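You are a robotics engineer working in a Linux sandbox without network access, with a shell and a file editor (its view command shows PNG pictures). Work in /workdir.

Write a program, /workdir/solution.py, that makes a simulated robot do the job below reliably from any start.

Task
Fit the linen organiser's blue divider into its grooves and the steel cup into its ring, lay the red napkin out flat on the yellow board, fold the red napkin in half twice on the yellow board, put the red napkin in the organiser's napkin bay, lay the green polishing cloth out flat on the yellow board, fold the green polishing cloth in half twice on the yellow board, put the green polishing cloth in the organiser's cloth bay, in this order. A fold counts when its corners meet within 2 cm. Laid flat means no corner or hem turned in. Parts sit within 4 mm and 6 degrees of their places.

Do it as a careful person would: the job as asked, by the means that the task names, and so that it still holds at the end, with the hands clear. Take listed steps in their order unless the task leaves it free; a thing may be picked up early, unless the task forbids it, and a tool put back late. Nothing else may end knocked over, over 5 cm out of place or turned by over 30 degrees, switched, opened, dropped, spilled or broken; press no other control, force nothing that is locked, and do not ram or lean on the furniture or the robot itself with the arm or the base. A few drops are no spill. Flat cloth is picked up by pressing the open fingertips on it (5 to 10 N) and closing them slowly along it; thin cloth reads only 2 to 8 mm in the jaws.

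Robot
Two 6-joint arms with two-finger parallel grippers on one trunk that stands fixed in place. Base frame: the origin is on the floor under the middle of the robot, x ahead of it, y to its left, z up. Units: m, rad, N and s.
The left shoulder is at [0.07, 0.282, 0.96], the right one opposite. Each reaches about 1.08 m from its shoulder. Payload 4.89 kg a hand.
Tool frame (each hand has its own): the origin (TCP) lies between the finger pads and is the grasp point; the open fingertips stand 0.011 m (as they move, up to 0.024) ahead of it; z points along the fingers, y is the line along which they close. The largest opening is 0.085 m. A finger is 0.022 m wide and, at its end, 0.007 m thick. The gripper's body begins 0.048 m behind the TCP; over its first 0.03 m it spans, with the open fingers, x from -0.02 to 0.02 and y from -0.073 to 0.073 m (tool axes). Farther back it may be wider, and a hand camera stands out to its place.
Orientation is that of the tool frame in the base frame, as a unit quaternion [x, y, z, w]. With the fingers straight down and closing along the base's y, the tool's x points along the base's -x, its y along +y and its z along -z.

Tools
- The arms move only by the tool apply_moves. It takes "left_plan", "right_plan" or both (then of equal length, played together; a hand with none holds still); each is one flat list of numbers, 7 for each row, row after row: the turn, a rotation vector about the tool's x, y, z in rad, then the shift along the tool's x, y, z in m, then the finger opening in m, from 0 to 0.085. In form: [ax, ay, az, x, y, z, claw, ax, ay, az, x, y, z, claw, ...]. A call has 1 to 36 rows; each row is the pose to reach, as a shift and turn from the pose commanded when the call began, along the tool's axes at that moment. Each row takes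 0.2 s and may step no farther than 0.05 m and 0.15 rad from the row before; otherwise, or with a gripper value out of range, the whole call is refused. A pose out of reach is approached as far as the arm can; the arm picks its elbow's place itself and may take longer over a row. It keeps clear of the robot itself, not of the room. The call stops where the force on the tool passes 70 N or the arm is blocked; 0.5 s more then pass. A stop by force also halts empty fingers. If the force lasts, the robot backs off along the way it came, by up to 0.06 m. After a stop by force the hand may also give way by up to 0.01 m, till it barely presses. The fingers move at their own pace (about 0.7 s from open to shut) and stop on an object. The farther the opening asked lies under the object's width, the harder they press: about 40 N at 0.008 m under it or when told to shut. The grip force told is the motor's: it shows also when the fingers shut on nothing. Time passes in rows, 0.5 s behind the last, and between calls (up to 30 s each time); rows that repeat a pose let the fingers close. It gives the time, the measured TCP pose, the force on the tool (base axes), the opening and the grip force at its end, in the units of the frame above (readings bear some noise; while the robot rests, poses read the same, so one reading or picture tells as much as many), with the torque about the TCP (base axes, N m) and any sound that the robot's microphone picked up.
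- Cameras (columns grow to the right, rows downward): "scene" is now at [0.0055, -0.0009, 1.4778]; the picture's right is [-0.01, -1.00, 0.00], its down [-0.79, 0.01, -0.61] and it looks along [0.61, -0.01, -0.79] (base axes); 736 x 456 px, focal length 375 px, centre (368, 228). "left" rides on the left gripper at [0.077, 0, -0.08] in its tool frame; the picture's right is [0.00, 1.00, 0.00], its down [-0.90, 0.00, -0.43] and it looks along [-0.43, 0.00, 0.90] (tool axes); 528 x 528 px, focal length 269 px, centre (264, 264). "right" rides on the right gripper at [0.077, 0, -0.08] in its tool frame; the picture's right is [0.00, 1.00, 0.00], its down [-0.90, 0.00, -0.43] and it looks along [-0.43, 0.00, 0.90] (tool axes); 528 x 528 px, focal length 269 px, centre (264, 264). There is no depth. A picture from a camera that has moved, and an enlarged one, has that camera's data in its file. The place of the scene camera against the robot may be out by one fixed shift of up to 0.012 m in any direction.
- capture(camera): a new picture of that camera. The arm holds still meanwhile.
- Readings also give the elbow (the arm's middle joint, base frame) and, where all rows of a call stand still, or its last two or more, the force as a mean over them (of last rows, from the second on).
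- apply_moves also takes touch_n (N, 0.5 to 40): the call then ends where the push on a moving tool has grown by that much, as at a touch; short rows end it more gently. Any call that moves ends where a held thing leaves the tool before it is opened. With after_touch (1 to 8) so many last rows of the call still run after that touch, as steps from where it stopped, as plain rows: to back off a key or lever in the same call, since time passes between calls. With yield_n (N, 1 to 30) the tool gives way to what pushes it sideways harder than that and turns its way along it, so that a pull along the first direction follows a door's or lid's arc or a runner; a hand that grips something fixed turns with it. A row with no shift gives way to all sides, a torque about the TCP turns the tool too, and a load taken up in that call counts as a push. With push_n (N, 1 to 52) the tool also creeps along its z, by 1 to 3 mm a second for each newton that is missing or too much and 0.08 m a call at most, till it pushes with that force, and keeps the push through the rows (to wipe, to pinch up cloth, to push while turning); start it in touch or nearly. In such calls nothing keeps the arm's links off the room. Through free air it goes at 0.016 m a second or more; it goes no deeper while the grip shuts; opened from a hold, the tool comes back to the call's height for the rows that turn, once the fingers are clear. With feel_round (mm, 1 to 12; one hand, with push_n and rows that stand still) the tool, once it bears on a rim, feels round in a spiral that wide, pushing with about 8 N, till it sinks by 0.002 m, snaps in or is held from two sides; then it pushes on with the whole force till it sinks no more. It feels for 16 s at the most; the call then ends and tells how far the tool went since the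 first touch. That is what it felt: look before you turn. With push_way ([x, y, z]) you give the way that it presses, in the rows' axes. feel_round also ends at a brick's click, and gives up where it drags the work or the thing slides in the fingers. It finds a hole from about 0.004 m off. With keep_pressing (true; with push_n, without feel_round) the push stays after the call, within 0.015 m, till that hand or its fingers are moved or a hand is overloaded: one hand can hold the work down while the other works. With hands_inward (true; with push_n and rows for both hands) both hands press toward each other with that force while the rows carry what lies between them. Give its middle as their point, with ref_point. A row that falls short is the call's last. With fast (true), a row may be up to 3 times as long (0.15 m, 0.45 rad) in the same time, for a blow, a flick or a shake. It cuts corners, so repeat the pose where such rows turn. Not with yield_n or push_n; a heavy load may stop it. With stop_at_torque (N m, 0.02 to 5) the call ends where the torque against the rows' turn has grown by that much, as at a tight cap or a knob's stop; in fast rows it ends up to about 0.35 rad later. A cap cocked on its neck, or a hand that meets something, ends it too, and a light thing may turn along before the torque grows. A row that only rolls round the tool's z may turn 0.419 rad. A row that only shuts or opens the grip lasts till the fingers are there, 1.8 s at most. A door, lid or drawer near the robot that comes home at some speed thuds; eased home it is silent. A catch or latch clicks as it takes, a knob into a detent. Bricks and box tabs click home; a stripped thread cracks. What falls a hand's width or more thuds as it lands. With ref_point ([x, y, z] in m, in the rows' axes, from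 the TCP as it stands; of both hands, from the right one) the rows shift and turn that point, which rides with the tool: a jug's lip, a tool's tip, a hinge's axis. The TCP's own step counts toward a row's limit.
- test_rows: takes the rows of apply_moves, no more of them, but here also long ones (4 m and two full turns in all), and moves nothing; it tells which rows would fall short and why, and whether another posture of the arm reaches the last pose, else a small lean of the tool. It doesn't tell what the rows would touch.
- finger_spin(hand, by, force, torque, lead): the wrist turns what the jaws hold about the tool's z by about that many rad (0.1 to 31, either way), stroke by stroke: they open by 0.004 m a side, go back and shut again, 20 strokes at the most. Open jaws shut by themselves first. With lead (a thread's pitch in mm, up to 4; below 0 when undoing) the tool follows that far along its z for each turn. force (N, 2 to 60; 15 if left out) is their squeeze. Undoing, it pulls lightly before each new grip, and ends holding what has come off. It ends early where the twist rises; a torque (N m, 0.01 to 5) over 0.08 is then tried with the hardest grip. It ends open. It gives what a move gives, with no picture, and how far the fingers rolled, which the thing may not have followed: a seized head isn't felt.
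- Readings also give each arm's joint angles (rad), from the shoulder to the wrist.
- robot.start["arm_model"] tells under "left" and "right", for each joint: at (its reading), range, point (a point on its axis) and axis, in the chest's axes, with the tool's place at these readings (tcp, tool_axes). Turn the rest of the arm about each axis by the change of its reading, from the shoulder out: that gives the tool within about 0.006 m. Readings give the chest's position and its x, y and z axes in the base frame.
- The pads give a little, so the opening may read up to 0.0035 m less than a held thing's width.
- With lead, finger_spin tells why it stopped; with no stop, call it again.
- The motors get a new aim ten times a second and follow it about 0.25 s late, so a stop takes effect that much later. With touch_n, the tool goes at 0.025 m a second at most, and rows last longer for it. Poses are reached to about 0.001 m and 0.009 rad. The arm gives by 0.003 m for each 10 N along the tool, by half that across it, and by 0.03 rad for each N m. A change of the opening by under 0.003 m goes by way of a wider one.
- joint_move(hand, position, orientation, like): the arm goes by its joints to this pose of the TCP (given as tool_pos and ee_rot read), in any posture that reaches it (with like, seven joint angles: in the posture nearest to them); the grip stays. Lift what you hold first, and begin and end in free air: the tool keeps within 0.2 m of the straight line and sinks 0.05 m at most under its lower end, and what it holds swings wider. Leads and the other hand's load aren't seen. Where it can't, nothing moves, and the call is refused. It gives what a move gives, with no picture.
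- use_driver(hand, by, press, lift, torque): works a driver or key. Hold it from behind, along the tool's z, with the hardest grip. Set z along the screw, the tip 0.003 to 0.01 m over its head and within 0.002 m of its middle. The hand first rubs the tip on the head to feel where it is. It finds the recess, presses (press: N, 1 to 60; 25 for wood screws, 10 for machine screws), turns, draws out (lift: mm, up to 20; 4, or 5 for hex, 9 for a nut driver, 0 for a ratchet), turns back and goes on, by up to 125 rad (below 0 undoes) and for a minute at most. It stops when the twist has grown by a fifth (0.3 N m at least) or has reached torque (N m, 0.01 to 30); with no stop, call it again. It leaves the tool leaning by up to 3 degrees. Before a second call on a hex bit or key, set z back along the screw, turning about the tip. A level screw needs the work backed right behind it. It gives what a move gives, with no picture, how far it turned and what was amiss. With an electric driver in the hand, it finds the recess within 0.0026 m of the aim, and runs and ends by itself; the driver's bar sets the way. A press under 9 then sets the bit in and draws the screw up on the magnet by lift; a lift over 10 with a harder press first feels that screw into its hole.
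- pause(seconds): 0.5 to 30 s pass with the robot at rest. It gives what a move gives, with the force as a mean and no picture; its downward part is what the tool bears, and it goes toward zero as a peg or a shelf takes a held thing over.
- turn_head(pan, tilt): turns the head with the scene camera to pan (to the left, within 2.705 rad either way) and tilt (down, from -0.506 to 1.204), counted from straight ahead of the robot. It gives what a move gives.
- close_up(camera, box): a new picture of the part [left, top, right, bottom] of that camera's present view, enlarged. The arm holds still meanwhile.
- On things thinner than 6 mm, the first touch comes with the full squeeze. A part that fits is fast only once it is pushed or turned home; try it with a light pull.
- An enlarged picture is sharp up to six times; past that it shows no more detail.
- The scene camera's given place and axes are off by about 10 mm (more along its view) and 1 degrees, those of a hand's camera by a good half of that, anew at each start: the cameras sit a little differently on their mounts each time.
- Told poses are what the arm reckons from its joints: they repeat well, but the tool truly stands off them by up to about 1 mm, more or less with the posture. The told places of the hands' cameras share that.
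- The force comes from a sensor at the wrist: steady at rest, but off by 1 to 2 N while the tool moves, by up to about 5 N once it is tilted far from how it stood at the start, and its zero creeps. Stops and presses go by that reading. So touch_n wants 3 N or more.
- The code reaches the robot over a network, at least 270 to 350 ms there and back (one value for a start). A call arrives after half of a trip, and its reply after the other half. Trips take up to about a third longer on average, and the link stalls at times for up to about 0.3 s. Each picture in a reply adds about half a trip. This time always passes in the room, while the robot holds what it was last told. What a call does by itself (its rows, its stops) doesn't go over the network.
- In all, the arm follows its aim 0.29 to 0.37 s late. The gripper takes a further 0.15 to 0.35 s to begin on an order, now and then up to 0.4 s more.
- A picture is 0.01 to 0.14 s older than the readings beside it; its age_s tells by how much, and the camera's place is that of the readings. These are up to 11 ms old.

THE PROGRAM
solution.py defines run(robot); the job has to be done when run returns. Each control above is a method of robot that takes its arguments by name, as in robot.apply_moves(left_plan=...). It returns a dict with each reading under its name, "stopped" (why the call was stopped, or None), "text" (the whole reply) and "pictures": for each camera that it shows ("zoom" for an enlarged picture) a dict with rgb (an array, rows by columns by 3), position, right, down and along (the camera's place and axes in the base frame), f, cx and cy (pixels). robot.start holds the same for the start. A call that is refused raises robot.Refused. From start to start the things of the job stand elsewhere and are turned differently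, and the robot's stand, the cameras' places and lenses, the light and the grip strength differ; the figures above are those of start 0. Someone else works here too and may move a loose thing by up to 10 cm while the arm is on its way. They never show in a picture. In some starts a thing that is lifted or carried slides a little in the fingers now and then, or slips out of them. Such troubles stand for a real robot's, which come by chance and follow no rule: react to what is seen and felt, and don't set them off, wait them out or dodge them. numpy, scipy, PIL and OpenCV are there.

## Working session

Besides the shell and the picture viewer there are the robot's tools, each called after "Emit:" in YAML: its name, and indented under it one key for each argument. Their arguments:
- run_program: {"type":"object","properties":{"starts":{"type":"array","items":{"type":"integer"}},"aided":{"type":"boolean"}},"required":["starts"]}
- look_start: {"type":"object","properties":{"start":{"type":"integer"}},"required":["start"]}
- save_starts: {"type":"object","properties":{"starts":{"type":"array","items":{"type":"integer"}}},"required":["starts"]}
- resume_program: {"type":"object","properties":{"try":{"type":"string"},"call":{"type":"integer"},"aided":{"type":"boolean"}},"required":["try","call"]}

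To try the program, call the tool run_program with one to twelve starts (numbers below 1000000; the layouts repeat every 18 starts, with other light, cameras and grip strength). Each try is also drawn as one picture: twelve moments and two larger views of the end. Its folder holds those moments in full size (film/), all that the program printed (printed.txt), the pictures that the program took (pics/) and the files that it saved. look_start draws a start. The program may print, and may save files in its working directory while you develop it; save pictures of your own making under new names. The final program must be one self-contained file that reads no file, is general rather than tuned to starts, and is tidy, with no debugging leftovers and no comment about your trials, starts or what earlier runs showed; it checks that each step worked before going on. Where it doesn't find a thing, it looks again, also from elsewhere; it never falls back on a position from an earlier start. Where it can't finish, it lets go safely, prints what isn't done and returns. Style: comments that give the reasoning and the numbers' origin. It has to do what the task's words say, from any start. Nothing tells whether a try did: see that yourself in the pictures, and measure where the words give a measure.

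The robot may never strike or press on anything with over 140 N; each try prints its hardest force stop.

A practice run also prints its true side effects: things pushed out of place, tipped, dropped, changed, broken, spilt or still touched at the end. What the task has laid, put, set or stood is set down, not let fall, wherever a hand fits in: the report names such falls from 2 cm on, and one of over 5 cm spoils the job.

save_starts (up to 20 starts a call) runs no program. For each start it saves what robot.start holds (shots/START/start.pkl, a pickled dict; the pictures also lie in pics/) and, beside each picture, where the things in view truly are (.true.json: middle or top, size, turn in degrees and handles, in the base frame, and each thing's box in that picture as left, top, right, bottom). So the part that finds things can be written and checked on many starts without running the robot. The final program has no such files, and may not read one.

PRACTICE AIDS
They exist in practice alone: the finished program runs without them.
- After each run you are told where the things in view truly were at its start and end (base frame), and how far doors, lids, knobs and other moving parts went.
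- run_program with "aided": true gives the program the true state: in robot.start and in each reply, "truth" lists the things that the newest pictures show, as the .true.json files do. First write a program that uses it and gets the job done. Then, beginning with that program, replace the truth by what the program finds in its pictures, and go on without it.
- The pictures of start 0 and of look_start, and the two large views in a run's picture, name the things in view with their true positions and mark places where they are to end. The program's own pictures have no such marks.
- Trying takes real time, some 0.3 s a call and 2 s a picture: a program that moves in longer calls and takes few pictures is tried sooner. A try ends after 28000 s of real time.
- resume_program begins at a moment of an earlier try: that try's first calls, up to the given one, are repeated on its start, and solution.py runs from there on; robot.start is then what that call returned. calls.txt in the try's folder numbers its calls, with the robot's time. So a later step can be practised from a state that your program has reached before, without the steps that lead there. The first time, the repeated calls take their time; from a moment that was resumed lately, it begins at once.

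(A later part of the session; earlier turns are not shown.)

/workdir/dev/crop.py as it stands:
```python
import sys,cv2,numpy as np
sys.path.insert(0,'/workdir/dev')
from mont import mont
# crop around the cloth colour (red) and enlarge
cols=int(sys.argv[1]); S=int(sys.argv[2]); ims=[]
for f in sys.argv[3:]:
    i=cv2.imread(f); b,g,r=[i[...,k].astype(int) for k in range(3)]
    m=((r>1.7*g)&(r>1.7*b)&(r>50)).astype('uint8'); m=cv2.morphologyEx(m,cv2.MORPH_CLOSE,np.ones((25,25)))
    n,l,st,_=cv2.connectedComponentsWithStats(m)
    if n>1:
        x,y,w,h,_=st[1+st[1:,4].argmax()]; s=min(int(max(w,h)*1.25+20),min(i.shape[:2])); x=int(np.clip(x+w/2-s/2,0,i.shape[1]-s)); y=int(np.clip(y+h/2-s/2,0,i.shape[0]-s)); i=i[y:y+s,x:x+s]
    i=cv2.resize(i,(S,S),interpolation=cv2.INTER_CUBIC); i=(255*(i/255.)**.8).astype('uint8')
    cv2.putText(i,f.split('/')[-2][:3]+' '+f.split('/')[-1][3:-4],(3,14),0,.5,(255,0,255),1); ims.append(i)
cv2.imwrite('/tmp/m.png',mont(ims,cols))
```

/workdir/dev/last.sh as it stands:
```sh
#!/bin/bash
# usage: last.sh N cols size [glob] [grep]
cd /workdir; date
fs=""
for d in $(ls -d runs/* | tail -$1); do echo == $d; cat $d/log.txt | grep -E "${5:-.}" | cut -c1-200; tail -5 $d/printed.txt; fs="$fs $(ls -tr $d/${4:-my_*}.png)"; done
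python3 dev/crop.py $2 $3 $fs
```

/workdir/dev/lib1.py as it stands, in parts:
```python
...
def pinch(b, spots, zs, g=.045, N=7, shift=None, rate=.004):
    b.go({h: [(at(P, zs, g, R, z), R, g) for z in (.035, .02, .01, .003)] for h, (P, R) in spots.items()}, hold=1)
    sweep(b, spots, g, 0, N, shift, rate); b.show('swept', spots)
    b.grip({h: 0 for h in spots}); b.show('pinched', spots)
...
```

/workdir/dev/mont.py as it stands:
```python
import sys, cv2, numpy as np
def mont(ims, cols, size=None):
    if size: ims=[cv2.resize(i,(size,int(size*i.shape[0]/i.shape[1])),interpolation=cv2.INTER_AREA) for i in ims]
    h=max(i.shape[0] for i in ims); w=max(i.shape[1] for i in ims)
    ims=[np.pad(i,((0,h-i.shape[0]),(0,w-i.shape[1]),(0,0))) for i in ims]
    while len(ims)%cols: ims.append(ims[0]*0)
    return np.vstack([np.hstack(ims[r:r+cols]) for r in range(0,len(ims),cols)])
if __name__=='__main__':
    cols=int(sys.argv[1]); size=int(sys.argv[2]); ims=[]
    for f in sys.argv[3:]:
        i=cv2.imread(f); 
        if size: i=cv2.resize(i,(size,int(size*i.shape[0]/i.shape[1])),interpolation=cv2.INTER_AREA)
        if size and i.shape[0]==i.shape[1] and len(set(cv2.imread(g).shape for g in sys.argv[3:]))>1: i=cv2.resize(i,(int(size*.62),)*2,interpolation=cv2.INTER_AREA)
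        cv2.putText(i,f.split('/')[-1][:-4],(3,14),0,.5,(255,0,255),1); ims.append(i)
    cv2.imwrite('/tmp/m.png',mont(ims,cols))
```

Emit:
run_program:
  starts: [16,14,4,10,26,23]
  aided: true

```text
start 16: the program ran to its end; ended at 85 s after 43 calls; force stops 0; side effects: none; picture: runs/021_start16/film.png
truly, at the start (base frame, m): divider middle [0.761, 0.025, 0.773], turned -43.0 degrees; straw cup middle [0.657, 0.113, 0.775], turned 131.0 degrees; red napkin middle [0.361, 0.035, 0.739], its own corners [[0.179, 0.032, 0.733], [0.358, -0.141, 0.731], [0.534, 0.035, 0.741], [0.358, 0.208, 0.73]], 100% lying open; yellow board top [0.615, -0.116, 0.744], turned -45.0 degrees; organiser's napkin bay top [0.764, -0.335, 0.745], turned -45.0 degrees; green polishing cloth middle [0.511, 0.171, 0.741], its own corners [[0.32, 0.162, 0.739], [0.511, -0.013, 0.747], [0.692, 0.177, 0.741], [0.503, 0.351, 0.73]], 100% lying open; organiser's cloth bay top [0.887, -0.212, 0.745], turned -45.0 degrees; divider rest middle [0.761, 0.025, 0.75], turned -43.0 degrees; measure leaflet middle [0.849, 0.423, 0.873], turned 45.0 degrees; linen organiser middle [0.804, -0.253, 0.757], turned -45.0 degrees
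truly, at the end (base frame, m): divider middle [0.761, 0.025, 0.773], turned -43.0 degrees; straw cup middle [0.657, 0.113, 0.775], turned 131.0 degrees; red napkin middle [0.385, 0.007, 0.741], its own corners [[0.212, 0.003, 0.72], [0.397, -0.161, 0.739], [0.541, 0.027, 0.741], [0.374, 0.178, 0.741]], 93% lying open; yellow board top [0.615, -0.116, 0.744], turned -45.0 degrees; organiser's napkin bay top [0.764, -0.335, 0.745], turned -45.0 degrees; green polishing cloth middle [0.512, 0.17, 0.741], its own corners [[0.322, 0.157, 0.739], [0.515, -0.011, 0.762], [0.692, 0.178, 0.741], [0.5, 0.35, 0.732]], 100% lying open; organiser's cloth bay top [0.887, -0.212, 0.745], turned -45.0 degrees; divider rest middle [0.761, 0.025, 0.75], turned -43.0 degrees; measure leaflet middle [0.849, 0.423, 0.873], turned 45.0 degrees; valve spring middle [0.898, 0.064, 0.763], turned 135.0 degrees; plunger middle [0.955, 0.12, 0.777], turned 135.0 degrees; linen organiser middle [0.804, -0.253, 0.757], turned -45.0 degrees

start 14: the program ran to its end; ended at 84 s after 43 calls; force stops 0; side effects: none; picture: runs/021_start14/film.png
truly, at the start (base frame, m): divider middle [0.866, 0.052, 0.773], turned -47.0 degrees; straw cup middle [0.788, 0.214, 0.775], turned -17.0 degrees; red napkin middle [0.467, 0.05, 0.738], its own corners [[0.296, 0.069, 0.71], [0.47, -0.106, 0.698], [0.638, 0.038, 0.747], [0.473, 0.224, 0.74]], 98% lying open; yellow board top [0.721, -0.081, 0.744], turned -45.0 degrees; organiser's napkin bay top [0.87, -0.3, 0.745], turned -45.0 degrees; green polishing cloth middle [0.609, 0.184, 0.741], its own corners [[0.419, 0.199, 0.738], [0.585, 0.0, 0.746], [0.789, 0.166, 0.741], [0.623, 0.366, 0.741]], 100% lying open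; organiser's cloth bay top [0.993, -0.177, 0.745], turned -45.0 degrees
truly, at the end (base frame, m): divider middle [0.866, 0.052, 0.773], turned -47.0 degrees; straw cup middle [0.788, 0.214, 0.775], turned -17.0 degrees; red napkin middle [0.713, -0.091, 0.745], its own corners [[0.533, -0.117, 0.744], [0.733, -0.264, 0.745], [0.883, -0.069, 0.746], [0.684, 0.081, 0.745]], 100% lying open; yellow board top [0.721, -0.081, 0.744], turned -45.0 degrees; organiser's napkin bay top [0.87, -0.3, 0.745], turned -45.0 degrees; green polishing cloth middle [0.614, 0.176, 0.741], its own corners [[0.423, 0.177, 0.741], [0.606, -0.008, 0.748], [0.795, 0.172, 0.741], [0.613, 0.359, 0.741]], 100% lying open; organiser's cloth bay top [0.993, -0.177, 0.745], turned -45.0 degrees; divider rest middle [0.866, 0.052, 0.75], turned -47.0 degrees; measure leaflet middle [0.956, 0.459, 0.873], turned 45.0 degrees; valve spring middle [1.004, 0.099, 0.763], turned 135.0 degrees; plunger middle [1.061, 0.156, 0.777], turned 135.0 degrees; linen organiser middle [0.91, -0.217, 0.757], turned -45.0 degrees

start 4: the program ran to its end; ended at 79 s after 39 calls; force stops 0; side effects: none; picture: runs/021_start4/film.png
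truly, at the start (base frame, m): divider middle [0.794, 0.06, 0.773], turned -46.0 degrees; straw cup middle [0.697, 0.147, 0.775], turned 146.0 degrees; red napkin middle [0.44, 0.053, 0.741], its own corners [[0.257, 0.052, 0.741], [0.434, -0.124, 0.74], [0.614, 0.053, 0.745], [0.437, 0.228, 0.741]], 100% lying open; yellow board top [0.651, -0.081, 0.744], turned -45.0 degrees; organiser's napkin bay top [0.799, -0.3, 0.745], turned -45.0 degrees; green polishing cloth middle [0.549, 0.229, 0.739], its own corners [[0.387, 0.23, 0.69], [0.514, 0.048, 0.741], [0.727, 0.202, 0.741], [0.571, 0.402, 0.718]], 99% lying open; organiser's cloth bay top [0.922, -0.177, 0.745], turned -45.0 degrees; measure leaflet middle [0.885, 0.459, 0.873], turned 45.0 degrees; divider rest middle [0.794, 0.06, 0.75], turned -46.0 degrees
truly, at the end (base frame, m): divider middle [0.794, 0.06, 0.773], turned -46.0 degrees; straw cup middle [0.697, 0.147, 0.775], turned 146.0 degrees; red napkin middle [0.651, -0.082, 0.744], its own corners [[0.468, -0.088, 0.745], [0.649, -0.259, 0.745], [0.824, -0.079, 0.745], [0.643, 0.092, 0.745]], 100% lying open; yellow board top [0.651, -0.081, 0.744], turned -45.0 degrees; organiser's napkin bay top [0.799, -0.3, 0.745], turned -45.0 degrees; green polishing cloth middle [0.549, 0.229, 0.738], its own corners [[0.386, 0.23, 0.691], [0.514, 0.048, 0.741], [0.727, 0.202, 0.741], [0.571, 0.402, 0.718]], 99% lying open; organiser's cloth bay top [0.922, -0.177, 0.745], turned -45.0 degrees; divider rest middle [0.794, 0.06, 0.75], turned -46.0 degrees; measure leaflet middle [0.885, 0.459, 0.873], turned 45.0 degrees; valve spring middle [0.933, 0.099, 0.763], turned 135.0 degrees; plunger middle [0.99, 0.156, 0.777], turned 135.0 degrees;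 linen organiser middle [0.84, -0.217, 0.757], turned -45.0 degrees

start 10: the program ran to its end; ended at 78 s after 39 calls; force stops 0; side effects: none; picture: runs/021_start10/film.png
truly, at the start (base frame, m): divider middle [0.873, 0.197, 0.773], turned -35.0 degrees; straw cup middle [0.781, 0.291, 0.775], turned 131.0 degrees; red napkin middle [0.486, 0.181, 0.74], its own corners [[0.324, 0.174, 0.699], [0.504, 0.006, 0.732], [0.657, 0.204, 0.747], [0.459, 0.354, 0.74]], 100% lying open; yellow board top [0.721, 0.061, 0.744], turned -45.0 degrees; organiser's napkin bay top [0.87, -0.158, 0.745], turned -45.0 degrees; green polishing cloth middle [0.616, 0.353, 0.74], its own corners [[0.426, 0.345, 0.734], [0.615, 0.169, 0.746], [0.797, 0.359, 0.741], [0.61, 0.532, 0.724]], 100% lying open; organiser's cloth bay top [0.993, -0.035, 0.745], turned -45.0 degrees; divider rest middle [0.873, 0.197, 0.75], turned -35.0 degrees; measure leaflet middle [0.956, 0.6, 0.873], turned 45.0 degrees
truly, at the end (base frame, m): divider middle [0.873, 0.197, 0.773], turned -35.0 degrees; straw cup middle [0.781, 0.291, 0.775], turned 131.0 degrees; red napkin middle [0.721, 0.059, 0.744], its own corners [[0.539, 0.052, 0.745], [0.721, -0.117, 0.745], [0.895, 0.063, 0.745], [0.712, 0.234, 0.745]], 100% lying open; yellow board top [0.721, 0.061, 0.744], turned -45.0 degrees; organiser's napkin bay top [0.87, -0.158, 0.745], turned -45.0 degrees; green polishing cloth middle [0.616, 0.353, 0.74], its own corners [[0.426, 0.343, 0.733], [0.616, 0.169, 0.745], [0.797, 0.359, 0.741], [0.61, 0.532, 0.724]], 100% lying open; organiser's cloth bay top [0.993, -0.035, 0.745], turned -45.0 degrees; divider rest middle [0.873, 0.197, 0.75], turned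 -35.0 degrees; measure leaflet middle [0.956, 0.6, 0.873], turned 45.0 degrees; valve spring middle [1.004, 0.24, 0.763], turned 135.0 degrees; plunger middle [1.061, 0.297, 0.777], turned 135.0 degrees; linen organiser middle [0.91, -0.076, 0.757], turned -45.0 degrees

start 26: the program ran to its end; ended at 104 s after 45 calls; force stops 0; side effects: none; picture: runs/021_start26/film.png
truly, at the start (base frame, m): divider middle [0.911, 0.092, 0.773], turned -51.0 degrees; straw cup middle [0.788, 0.189, 0.775], turned 136.0 degrees; red napkin middle [0.517, 0.116, 0.74], its own corners [[0.341, 0.119, 0.717], [0.5, -0.06, 0.739], [0.69, 0.106, 0.741], [0.527, 0.288, 0.729]], 100% lying open; yellow board top [0.757, -0.045, 0.744], turned -45.0 degrees; organiser's napkin bay top [0.905, -0.264, 0.745], turned -45.0 degrees; green polishing cloth middle [0.656, 0.266, 0.739], its own corners [[0.473, 0.259, 0.716], [0.647, 0.082, 0.742], [0.837, 0.263, 0.741], [0.666, 0.436, 0.71]], 100% lying open; organiser's cloth bay top [1.028, -0.141, 0.745], turned -45.0 degrees; measure leaflet middle [0.991, 0.494, 0.873], turned 45.0 degrees; divider rest middle [0.911, 0.092, 0.75], turned -51.0 degrees
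truly, at the end (base frame, m): divider middle [0.911, 0.092, 0.773], turned -51.0 degrees; straw cup middle [0.788, 0.189, 0.775], turned 136.0 degrees; red napkin middle [0.745, -0.06, 0.745], its own corners [[0.568, -0.101, 0.741], [0.78, -0.222, 0.745], [0.91, -0.028, 0.747], [0.704, 0.109, 0.745]], 100% lying open; yellow board top [0.757, -0.045, 0.744], turned -45.0 degrees; organiser's napkin bay top [0.905, -0.264, 0.745], turned -45.0 degrees; green polishing cloth middle [0.657, 0.265, 0.738], its own corners [[0.479, 0.252, 0.709], [0.648, 0.082, 0.741], [0.837, 0.264, 0.741], [0.666, 0.436, 0.71]], 99% lying open; organiser's cloth bay top [1.028, -0.141, 0.745], turned -45.0 degrees; divider rest middle [0.911, 0.092, 0.75], turned -51.0 degrees; measure leaflet middle [0.991, 0.494, 0.873], turned 45.0 degrees; valve spring middle [1.039, 0.134, 0.763], turned 135.0 degrees; plunger middle [1.096, 0.191, 0.777], turned 135.0 degrees; linen organiser middle [0.946, -0.182, 0.757], turned -45.0 degrees

start 23: the program ran to its end; ended at 103 s after 45 calls; force stops 0; side effects: none; picture: runs/021_start23/film.png
truly, at the start (base frame, m): divider middle [0.833, -0.058, 0.773], turned -44.0 degrees; straw cup middle [0.792, 0.057, 0.775], turned -61.0 degrees; red napkin middle [0.436, -0.057, 0.739], its own corners [[0.256, -0.037, 0.73], [0.433, -0.208, 0.694], [0.607, -0.079, 0.748], [0.452, 0.116, 0.741]], 100% lying open; yellow board top [0.686, -0.187, 0.744], turned -45.0 degrees; organiser's napkin bay top [0.834, -0.406, 0.745], turned -45.0 degrees; green polishing cloth middle [0.574, 0.106, 0.74], its own corners [[0.385, 0.086, 0.733], [0.585, -0.077, 0.747], [0.754, 0.123, 0.741], [0.567, 0.275, 0.708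]], 100% lying open; organiser's cloth bay top [0.957, -0.283, 0.745], turned -45.0 degrees; linen organiser middle [0.875, -0.324, 0.757], turned -45.0 degrees
truly, at the end (base frame, m): divider middle [0.833, -0.058, 0.773], turned -44.0 degrees; straw cup middle [0.792, 0.057, 0.775], turned -61.0 degrees; red napkin middle [0.691, -0.198, 0.745], its own corners [[0.51, -0.217, 0.745], [0.705, -0.371, 0.745], [0.86, -0.183, 0.748], [0.669, -0.025, 0.745]], 100% lying open; yellow board top [0.686, -0.187, 0.744], turned -45.0 degrees; organiser's napkin bay top [0.834, -0.406, 0.745], turned -45.0 degrees; green polishing cloth middle [0.574, 0.107, 0.739], its own corners [[0.385, 0.087, 0.733], [0.585, -0.077, 0.747], [0.754, 0.123, 0.741], [0.567, 0.275, 0.708]], 100% lying open; organiser's cloth bay top [0.957, -0.283, 0.745], turned -45.0 degrees; divider rest middle [0.833, -0.058, 0.75], turned -44.0 degrees; measure leaflet middle [0.92, 0.353, 0.873], turned 45.0 degrees; valve spring middle [0.969, -0.007, 0.763], turned 135.0 degrees; plunger middle [1.025, 0.049, 0.777], turned 135.0 degrees; linen organiser middle [0.875, -0.324, 0.757], turned -45.0 degrees
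```

```bash
cd /workdir; dev/last.sh 6 6 320 'my_a*'
```

```text
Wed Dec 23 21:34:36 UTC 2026
== runs/021_start10
start red -361,-201,-46 -115,-192,-13 -146,56,2 -392,22,-5 top 2 open 1.0 | 01,23: 248 249 03,12: 229 251 02,13: 338 351
start gre -409,-8,-11 -151,1,1 -157,264,-4 -412,255,-21 top 1 open 1.0 | 01,23: 259 255 03,12: 263 263 02,13: 371 364
slid t=70  r: z=-13.5 F=[-1, -1, 6] gap=85.7 gf=1
a1 red -122,-135,0 126,-126,0 122,124,0 -129,116,0 top 2 open 1.0 | 01,23: 248 250 03,12: 251 250 02,13: 356 351
end gre -408,-9,-12 -151,2,0 -157,264,-4 -412,255,-21 top 1 open 1.0 | 01,23: 258 255 03,12: 264 262 02,13: 371 364
a2 red -122,-135,0 126,-126,0 122,124,0 -129,116,0 top 2 open 1.0 | 01,23: 248 250 03,12: 251 250 02,13: 356 351
== runs/021_start14
start red -407,-194,-35 -160,-195,-47 -143,25,2 -391,40,-5 top 2 open 0.98 | 01,23: 247 249 03,12: 237 227 02,13: 345 333
start gre -412,-16,-7 -153,-39,1 -127,223,-4 -385,247,-4 top 2 open 1.0 | 01,23: 259 260 03,12: 264 263 02,13: 371 368
slid t=67  r: z=-11.2 F=[-2, 0, 4] gap=70.4 gf=1
a0 red -363,-196,-35 -114,-192,-40 -111,18,0 -356,30,-4 top 14 open 0.9 | 01,23: 249 246 03,12: 228 213 02,13: 332 330
slid t=78  r: z=-7.0 F=[-1, -1, 4] gap=70.7 gf=1
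a1 red -107,-158,-1 138,-121,0 106,123,1 -141,88,0 top 2 open 1.0 | 01,23: 248 249 03,12: 249 246 02,13: 353 348
end gre -393,-28,-4 -133,-30,3 -127,231,-4 -387,235,-4 top 3 open 1.0 | 01,23: 260 261 03,12: 263 261 02,13: 372 367
a2 red -107,-158,-1 138,-121,0 106,123,1 -141,88,0 top 2 open 1.0 | 01,23: 248 249 03,12: 249 246 02,13: 353 348
== runs/021_start16
start red -413,-204,-12 -164,-199,-14 -164,49,-4 -411,47,-15 top -1 open 1.0 | 01,23: 249 247 03,12: 251 249 02,13: 355 349
start gre -405,-12,-6 -146,-1,2 -153,262,-4 -409,251,-15 top 2 open 1.0 | 01,23: 259 257 03,12: 263 262 02,13: 372 364
slid t=67  r: z=-17.5 F=[-2, 0, 5] gap=85.7 gf=0
a0 red -370,-202,-21 -122,-186,-6 -153,49,-4 -378,37,-4 top 11 open 0.93 | 01,23: 248 225 03,12: 240 237 02,13: 331 340
slid t=78  r: z=-14.6 F=[-4, -2, 6] gap=85.7 gf=1
a1 red -369,-201,-25 -122,-186,-6 -153,49,-4 -378,37,-4 top 12 open 0.93 | 01,23: 248 225 03,12: 239 237 02,13: 331 340
end gre -400,-14,-6 -145,4,17 -153,262,-4 -411,248,-13 top 17 open 1.0 | 01,23: 257 258 03,12: 263 260 02,13: 371 363
a2 red -369,-201,-25 -122,-186,-6 -153,49,-4 -378,37,-4 top 12 open 0.93 | 01,23: 248 225 03,12: 239 237 02,13: 331 340
== runs/021_start23
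start red -410,-198,-15 -164,-194,-51 -132,21,3 -380,49,-4 top 3 open 1.0 | 01,23: 249 249 03,12: 249 223 02,13: 354 328
start gre -406,-20,-12 -149,6,2 -171,267,-4 -411,243,-37 top 2 open 1.0 | 01,23: 258 243 03,12: 264 262 02,13: 371 355
swept t=77  r: z=-3.8 F=[1, 0, 4] gap=7.6 gf=24
pinched t=78  r: z=-3.8 F=[1, 0, 5] gap=7.6 gf=24
a0 red -327,-197,-32 -79,-188,-8 -72,-23,14 -312,15,-4 top 37 open 0.79 | 01,23: 250 243 03,12: 215 167 02,13: 313 309
unpinched t=90  r: z=-13.3 F=[0, 0, 6] gap=85.6 gf=0
slid t=97  r: z=-13.4 F=[0, -2, 4] gap=85.3 gf=1
a1 red -103,-146,0 144,-117,0 120,126,3 -127,103,0 top 8 open 1.0 | 01,23: 248 248 03,12: 249 244 02,13: 352 348
end gre -407,-19,-12 -149,6,2 -171,267,-4 -411,243,-37 top 2 open 1.0 | 01,23: 259 243 03,12: 263 262 02,13: 371 355
a2 red -103,-146,0 144,-117,0 120,126,3 -127,103,0 top 8 open 1.0 | 01,23: 248 248 03,12: 249 244 02,13: 352 348
== runs/021_start26
start red -410,-178,-28 -171,-192,-6 -154,59,-4 -398,73,-16 top -2 open 1.0 | 01,23: 240 245 03,12: 252 252 02,13: 350 349
start gre -416,14,-29 -168,12,-3 -161,274,-4 -404,276,-35 top 1 open 1.0 | 01,23: 250 245 03,12: 262 262 02,13: 365 356
swept t=79  r: z=-3.4 F=[1, 0, 5] gap=3.2 gf=11
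pinched t=80  r: z=-3.4 F=[1, 0, 5] gap=3.2 gf=11
a0 red -326,-207,-10 -95,-132,0 -98,21,1 -346,30,-4 top 29 open 0.83 | 01,23: 243 248 03,12: 238 153 02,13: 323 299
unpinched t=91  r: z=-12.9 F=[0, -2, 6] gap=85.3 gf=0
slid t=97  r: z=-12.7 F=[-1, 0, 5] gap=85.3 gf=0
a1 red -94,-173,-4 141,-109,0 96,120,2 -146,71,0 top 8 open 1.0 | 01,23: 244 247 03,12: 250 234 02,13: 350 340
end gre -407,13,-36 -167,13,-4 -162,275,-4 -404,276,-35 top 1 open 0.99 | 01,23: 242 245 03,12: 262 262 02,13: 360 356
a2 red -94,-173,-4 141,-109,0 96,120,2 -146,71,0 top 8 open 1.0 | 01,23: 244 247 03,12: 250 234 02,13: 350 340
== runs/021_start4
start red -373,-185,-4 -123,-184,-5 -121,69,0 -370,67,-4 top 0 open 1.0 | 01,23: 250 249 03,12: 252 252 02,13: 357 352
start gre -407,33,-55 -188,-6,-4 -146,254,-4 -398,285,-27 top -1 open 0.99 | 01,23: 228 255 03,12: 253 263 02,13: 345 359
slid t=72  r: z=-12.8 F=[-1, -1, 5] gap=85.3 gf=0
a1 red -124,-134,0 124,-127,0 121,124,0 -128,117,0 top 2 open 1.0 | 01,23: 249 249 03,12: 251 251 02,13: 356 351
end gre -407,33,-54 -188,-6,-4 -146,254,-4 -398,285,-27 top -1 open 0.99 | 01,23: 228 255 03,12: 254 263 02,13: 346 359
a2 red -124,-134,0 124,-127,0 121,124,0 -128,117,0 top 2 open 1.0 | 01,23: 249 249 03,12: 251 251 02,13: 356 351
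```

View /tmp/m.png

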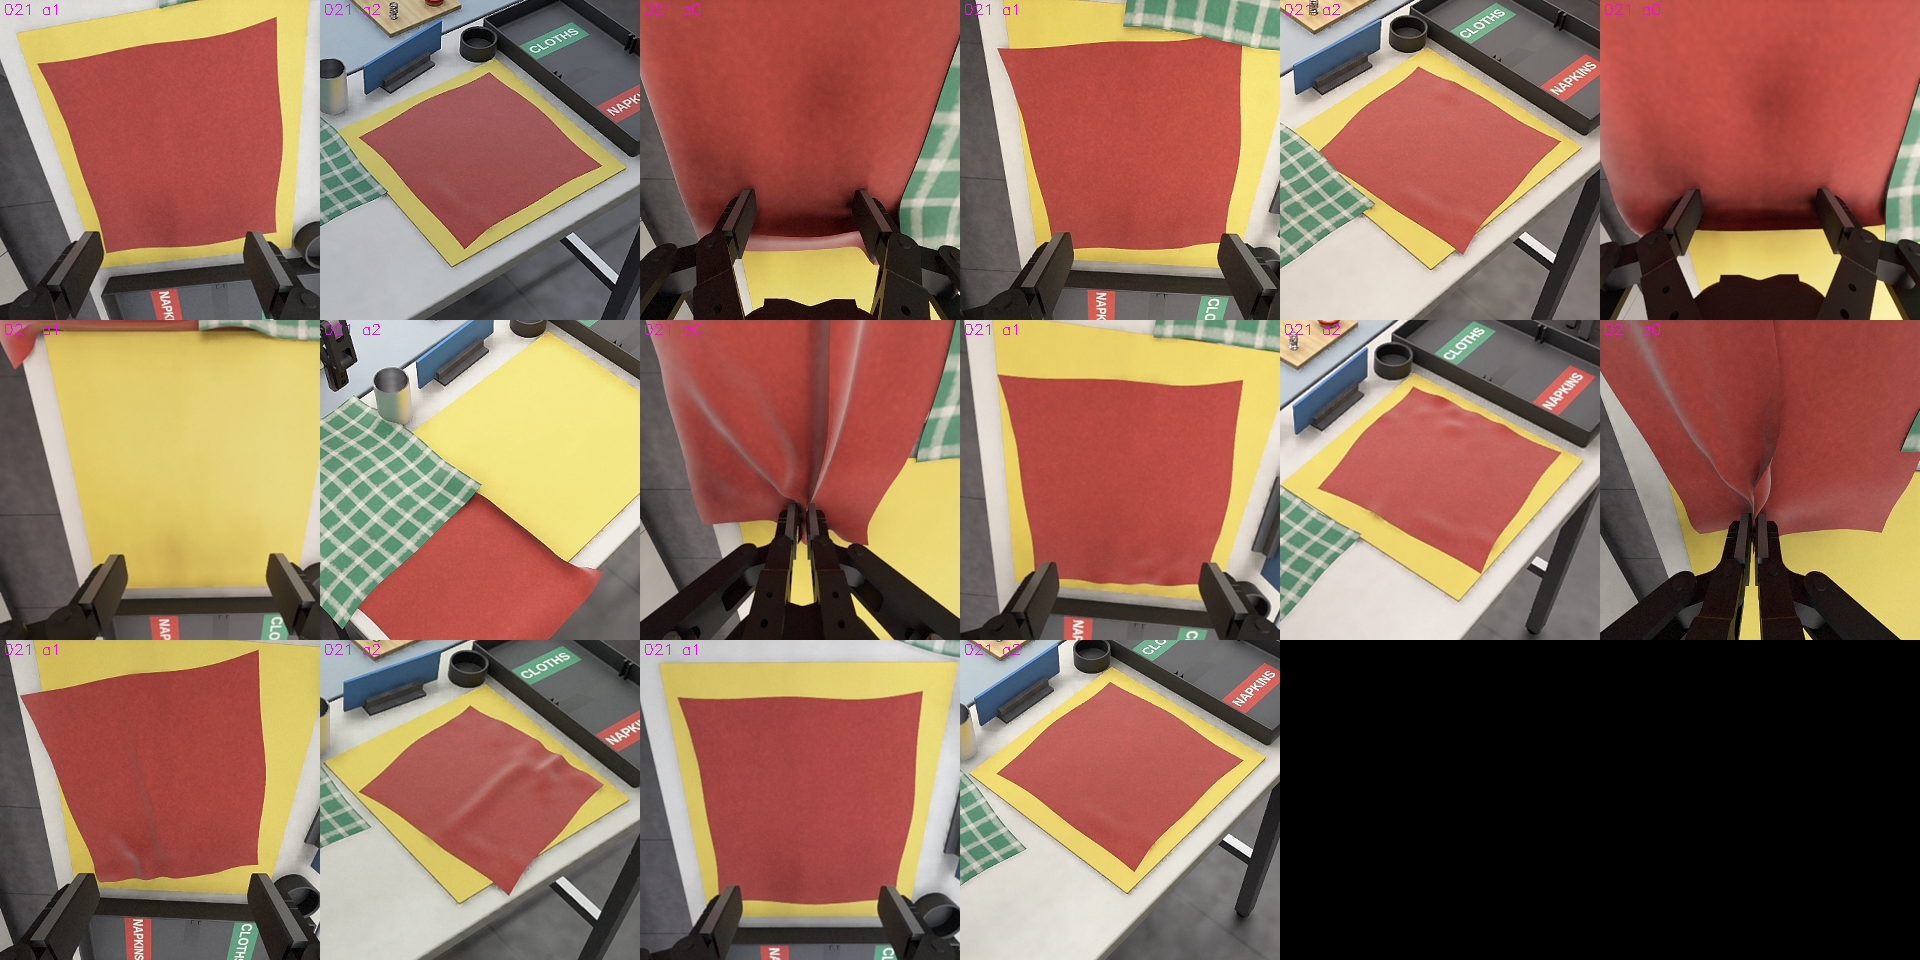

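```bash
cd /workdir
python3 dev/mont.py 5 400 runs/021_start26/my_{k_r1,k_r2,k_r3,k_r4,k_r5,z_r5,k_r6,z_r6,k_r7,k_l1,k_l2,k_l3,k_l4,k_l5}.png runs/021_start10/my_k_r1.png
```

```text
(no output)
```

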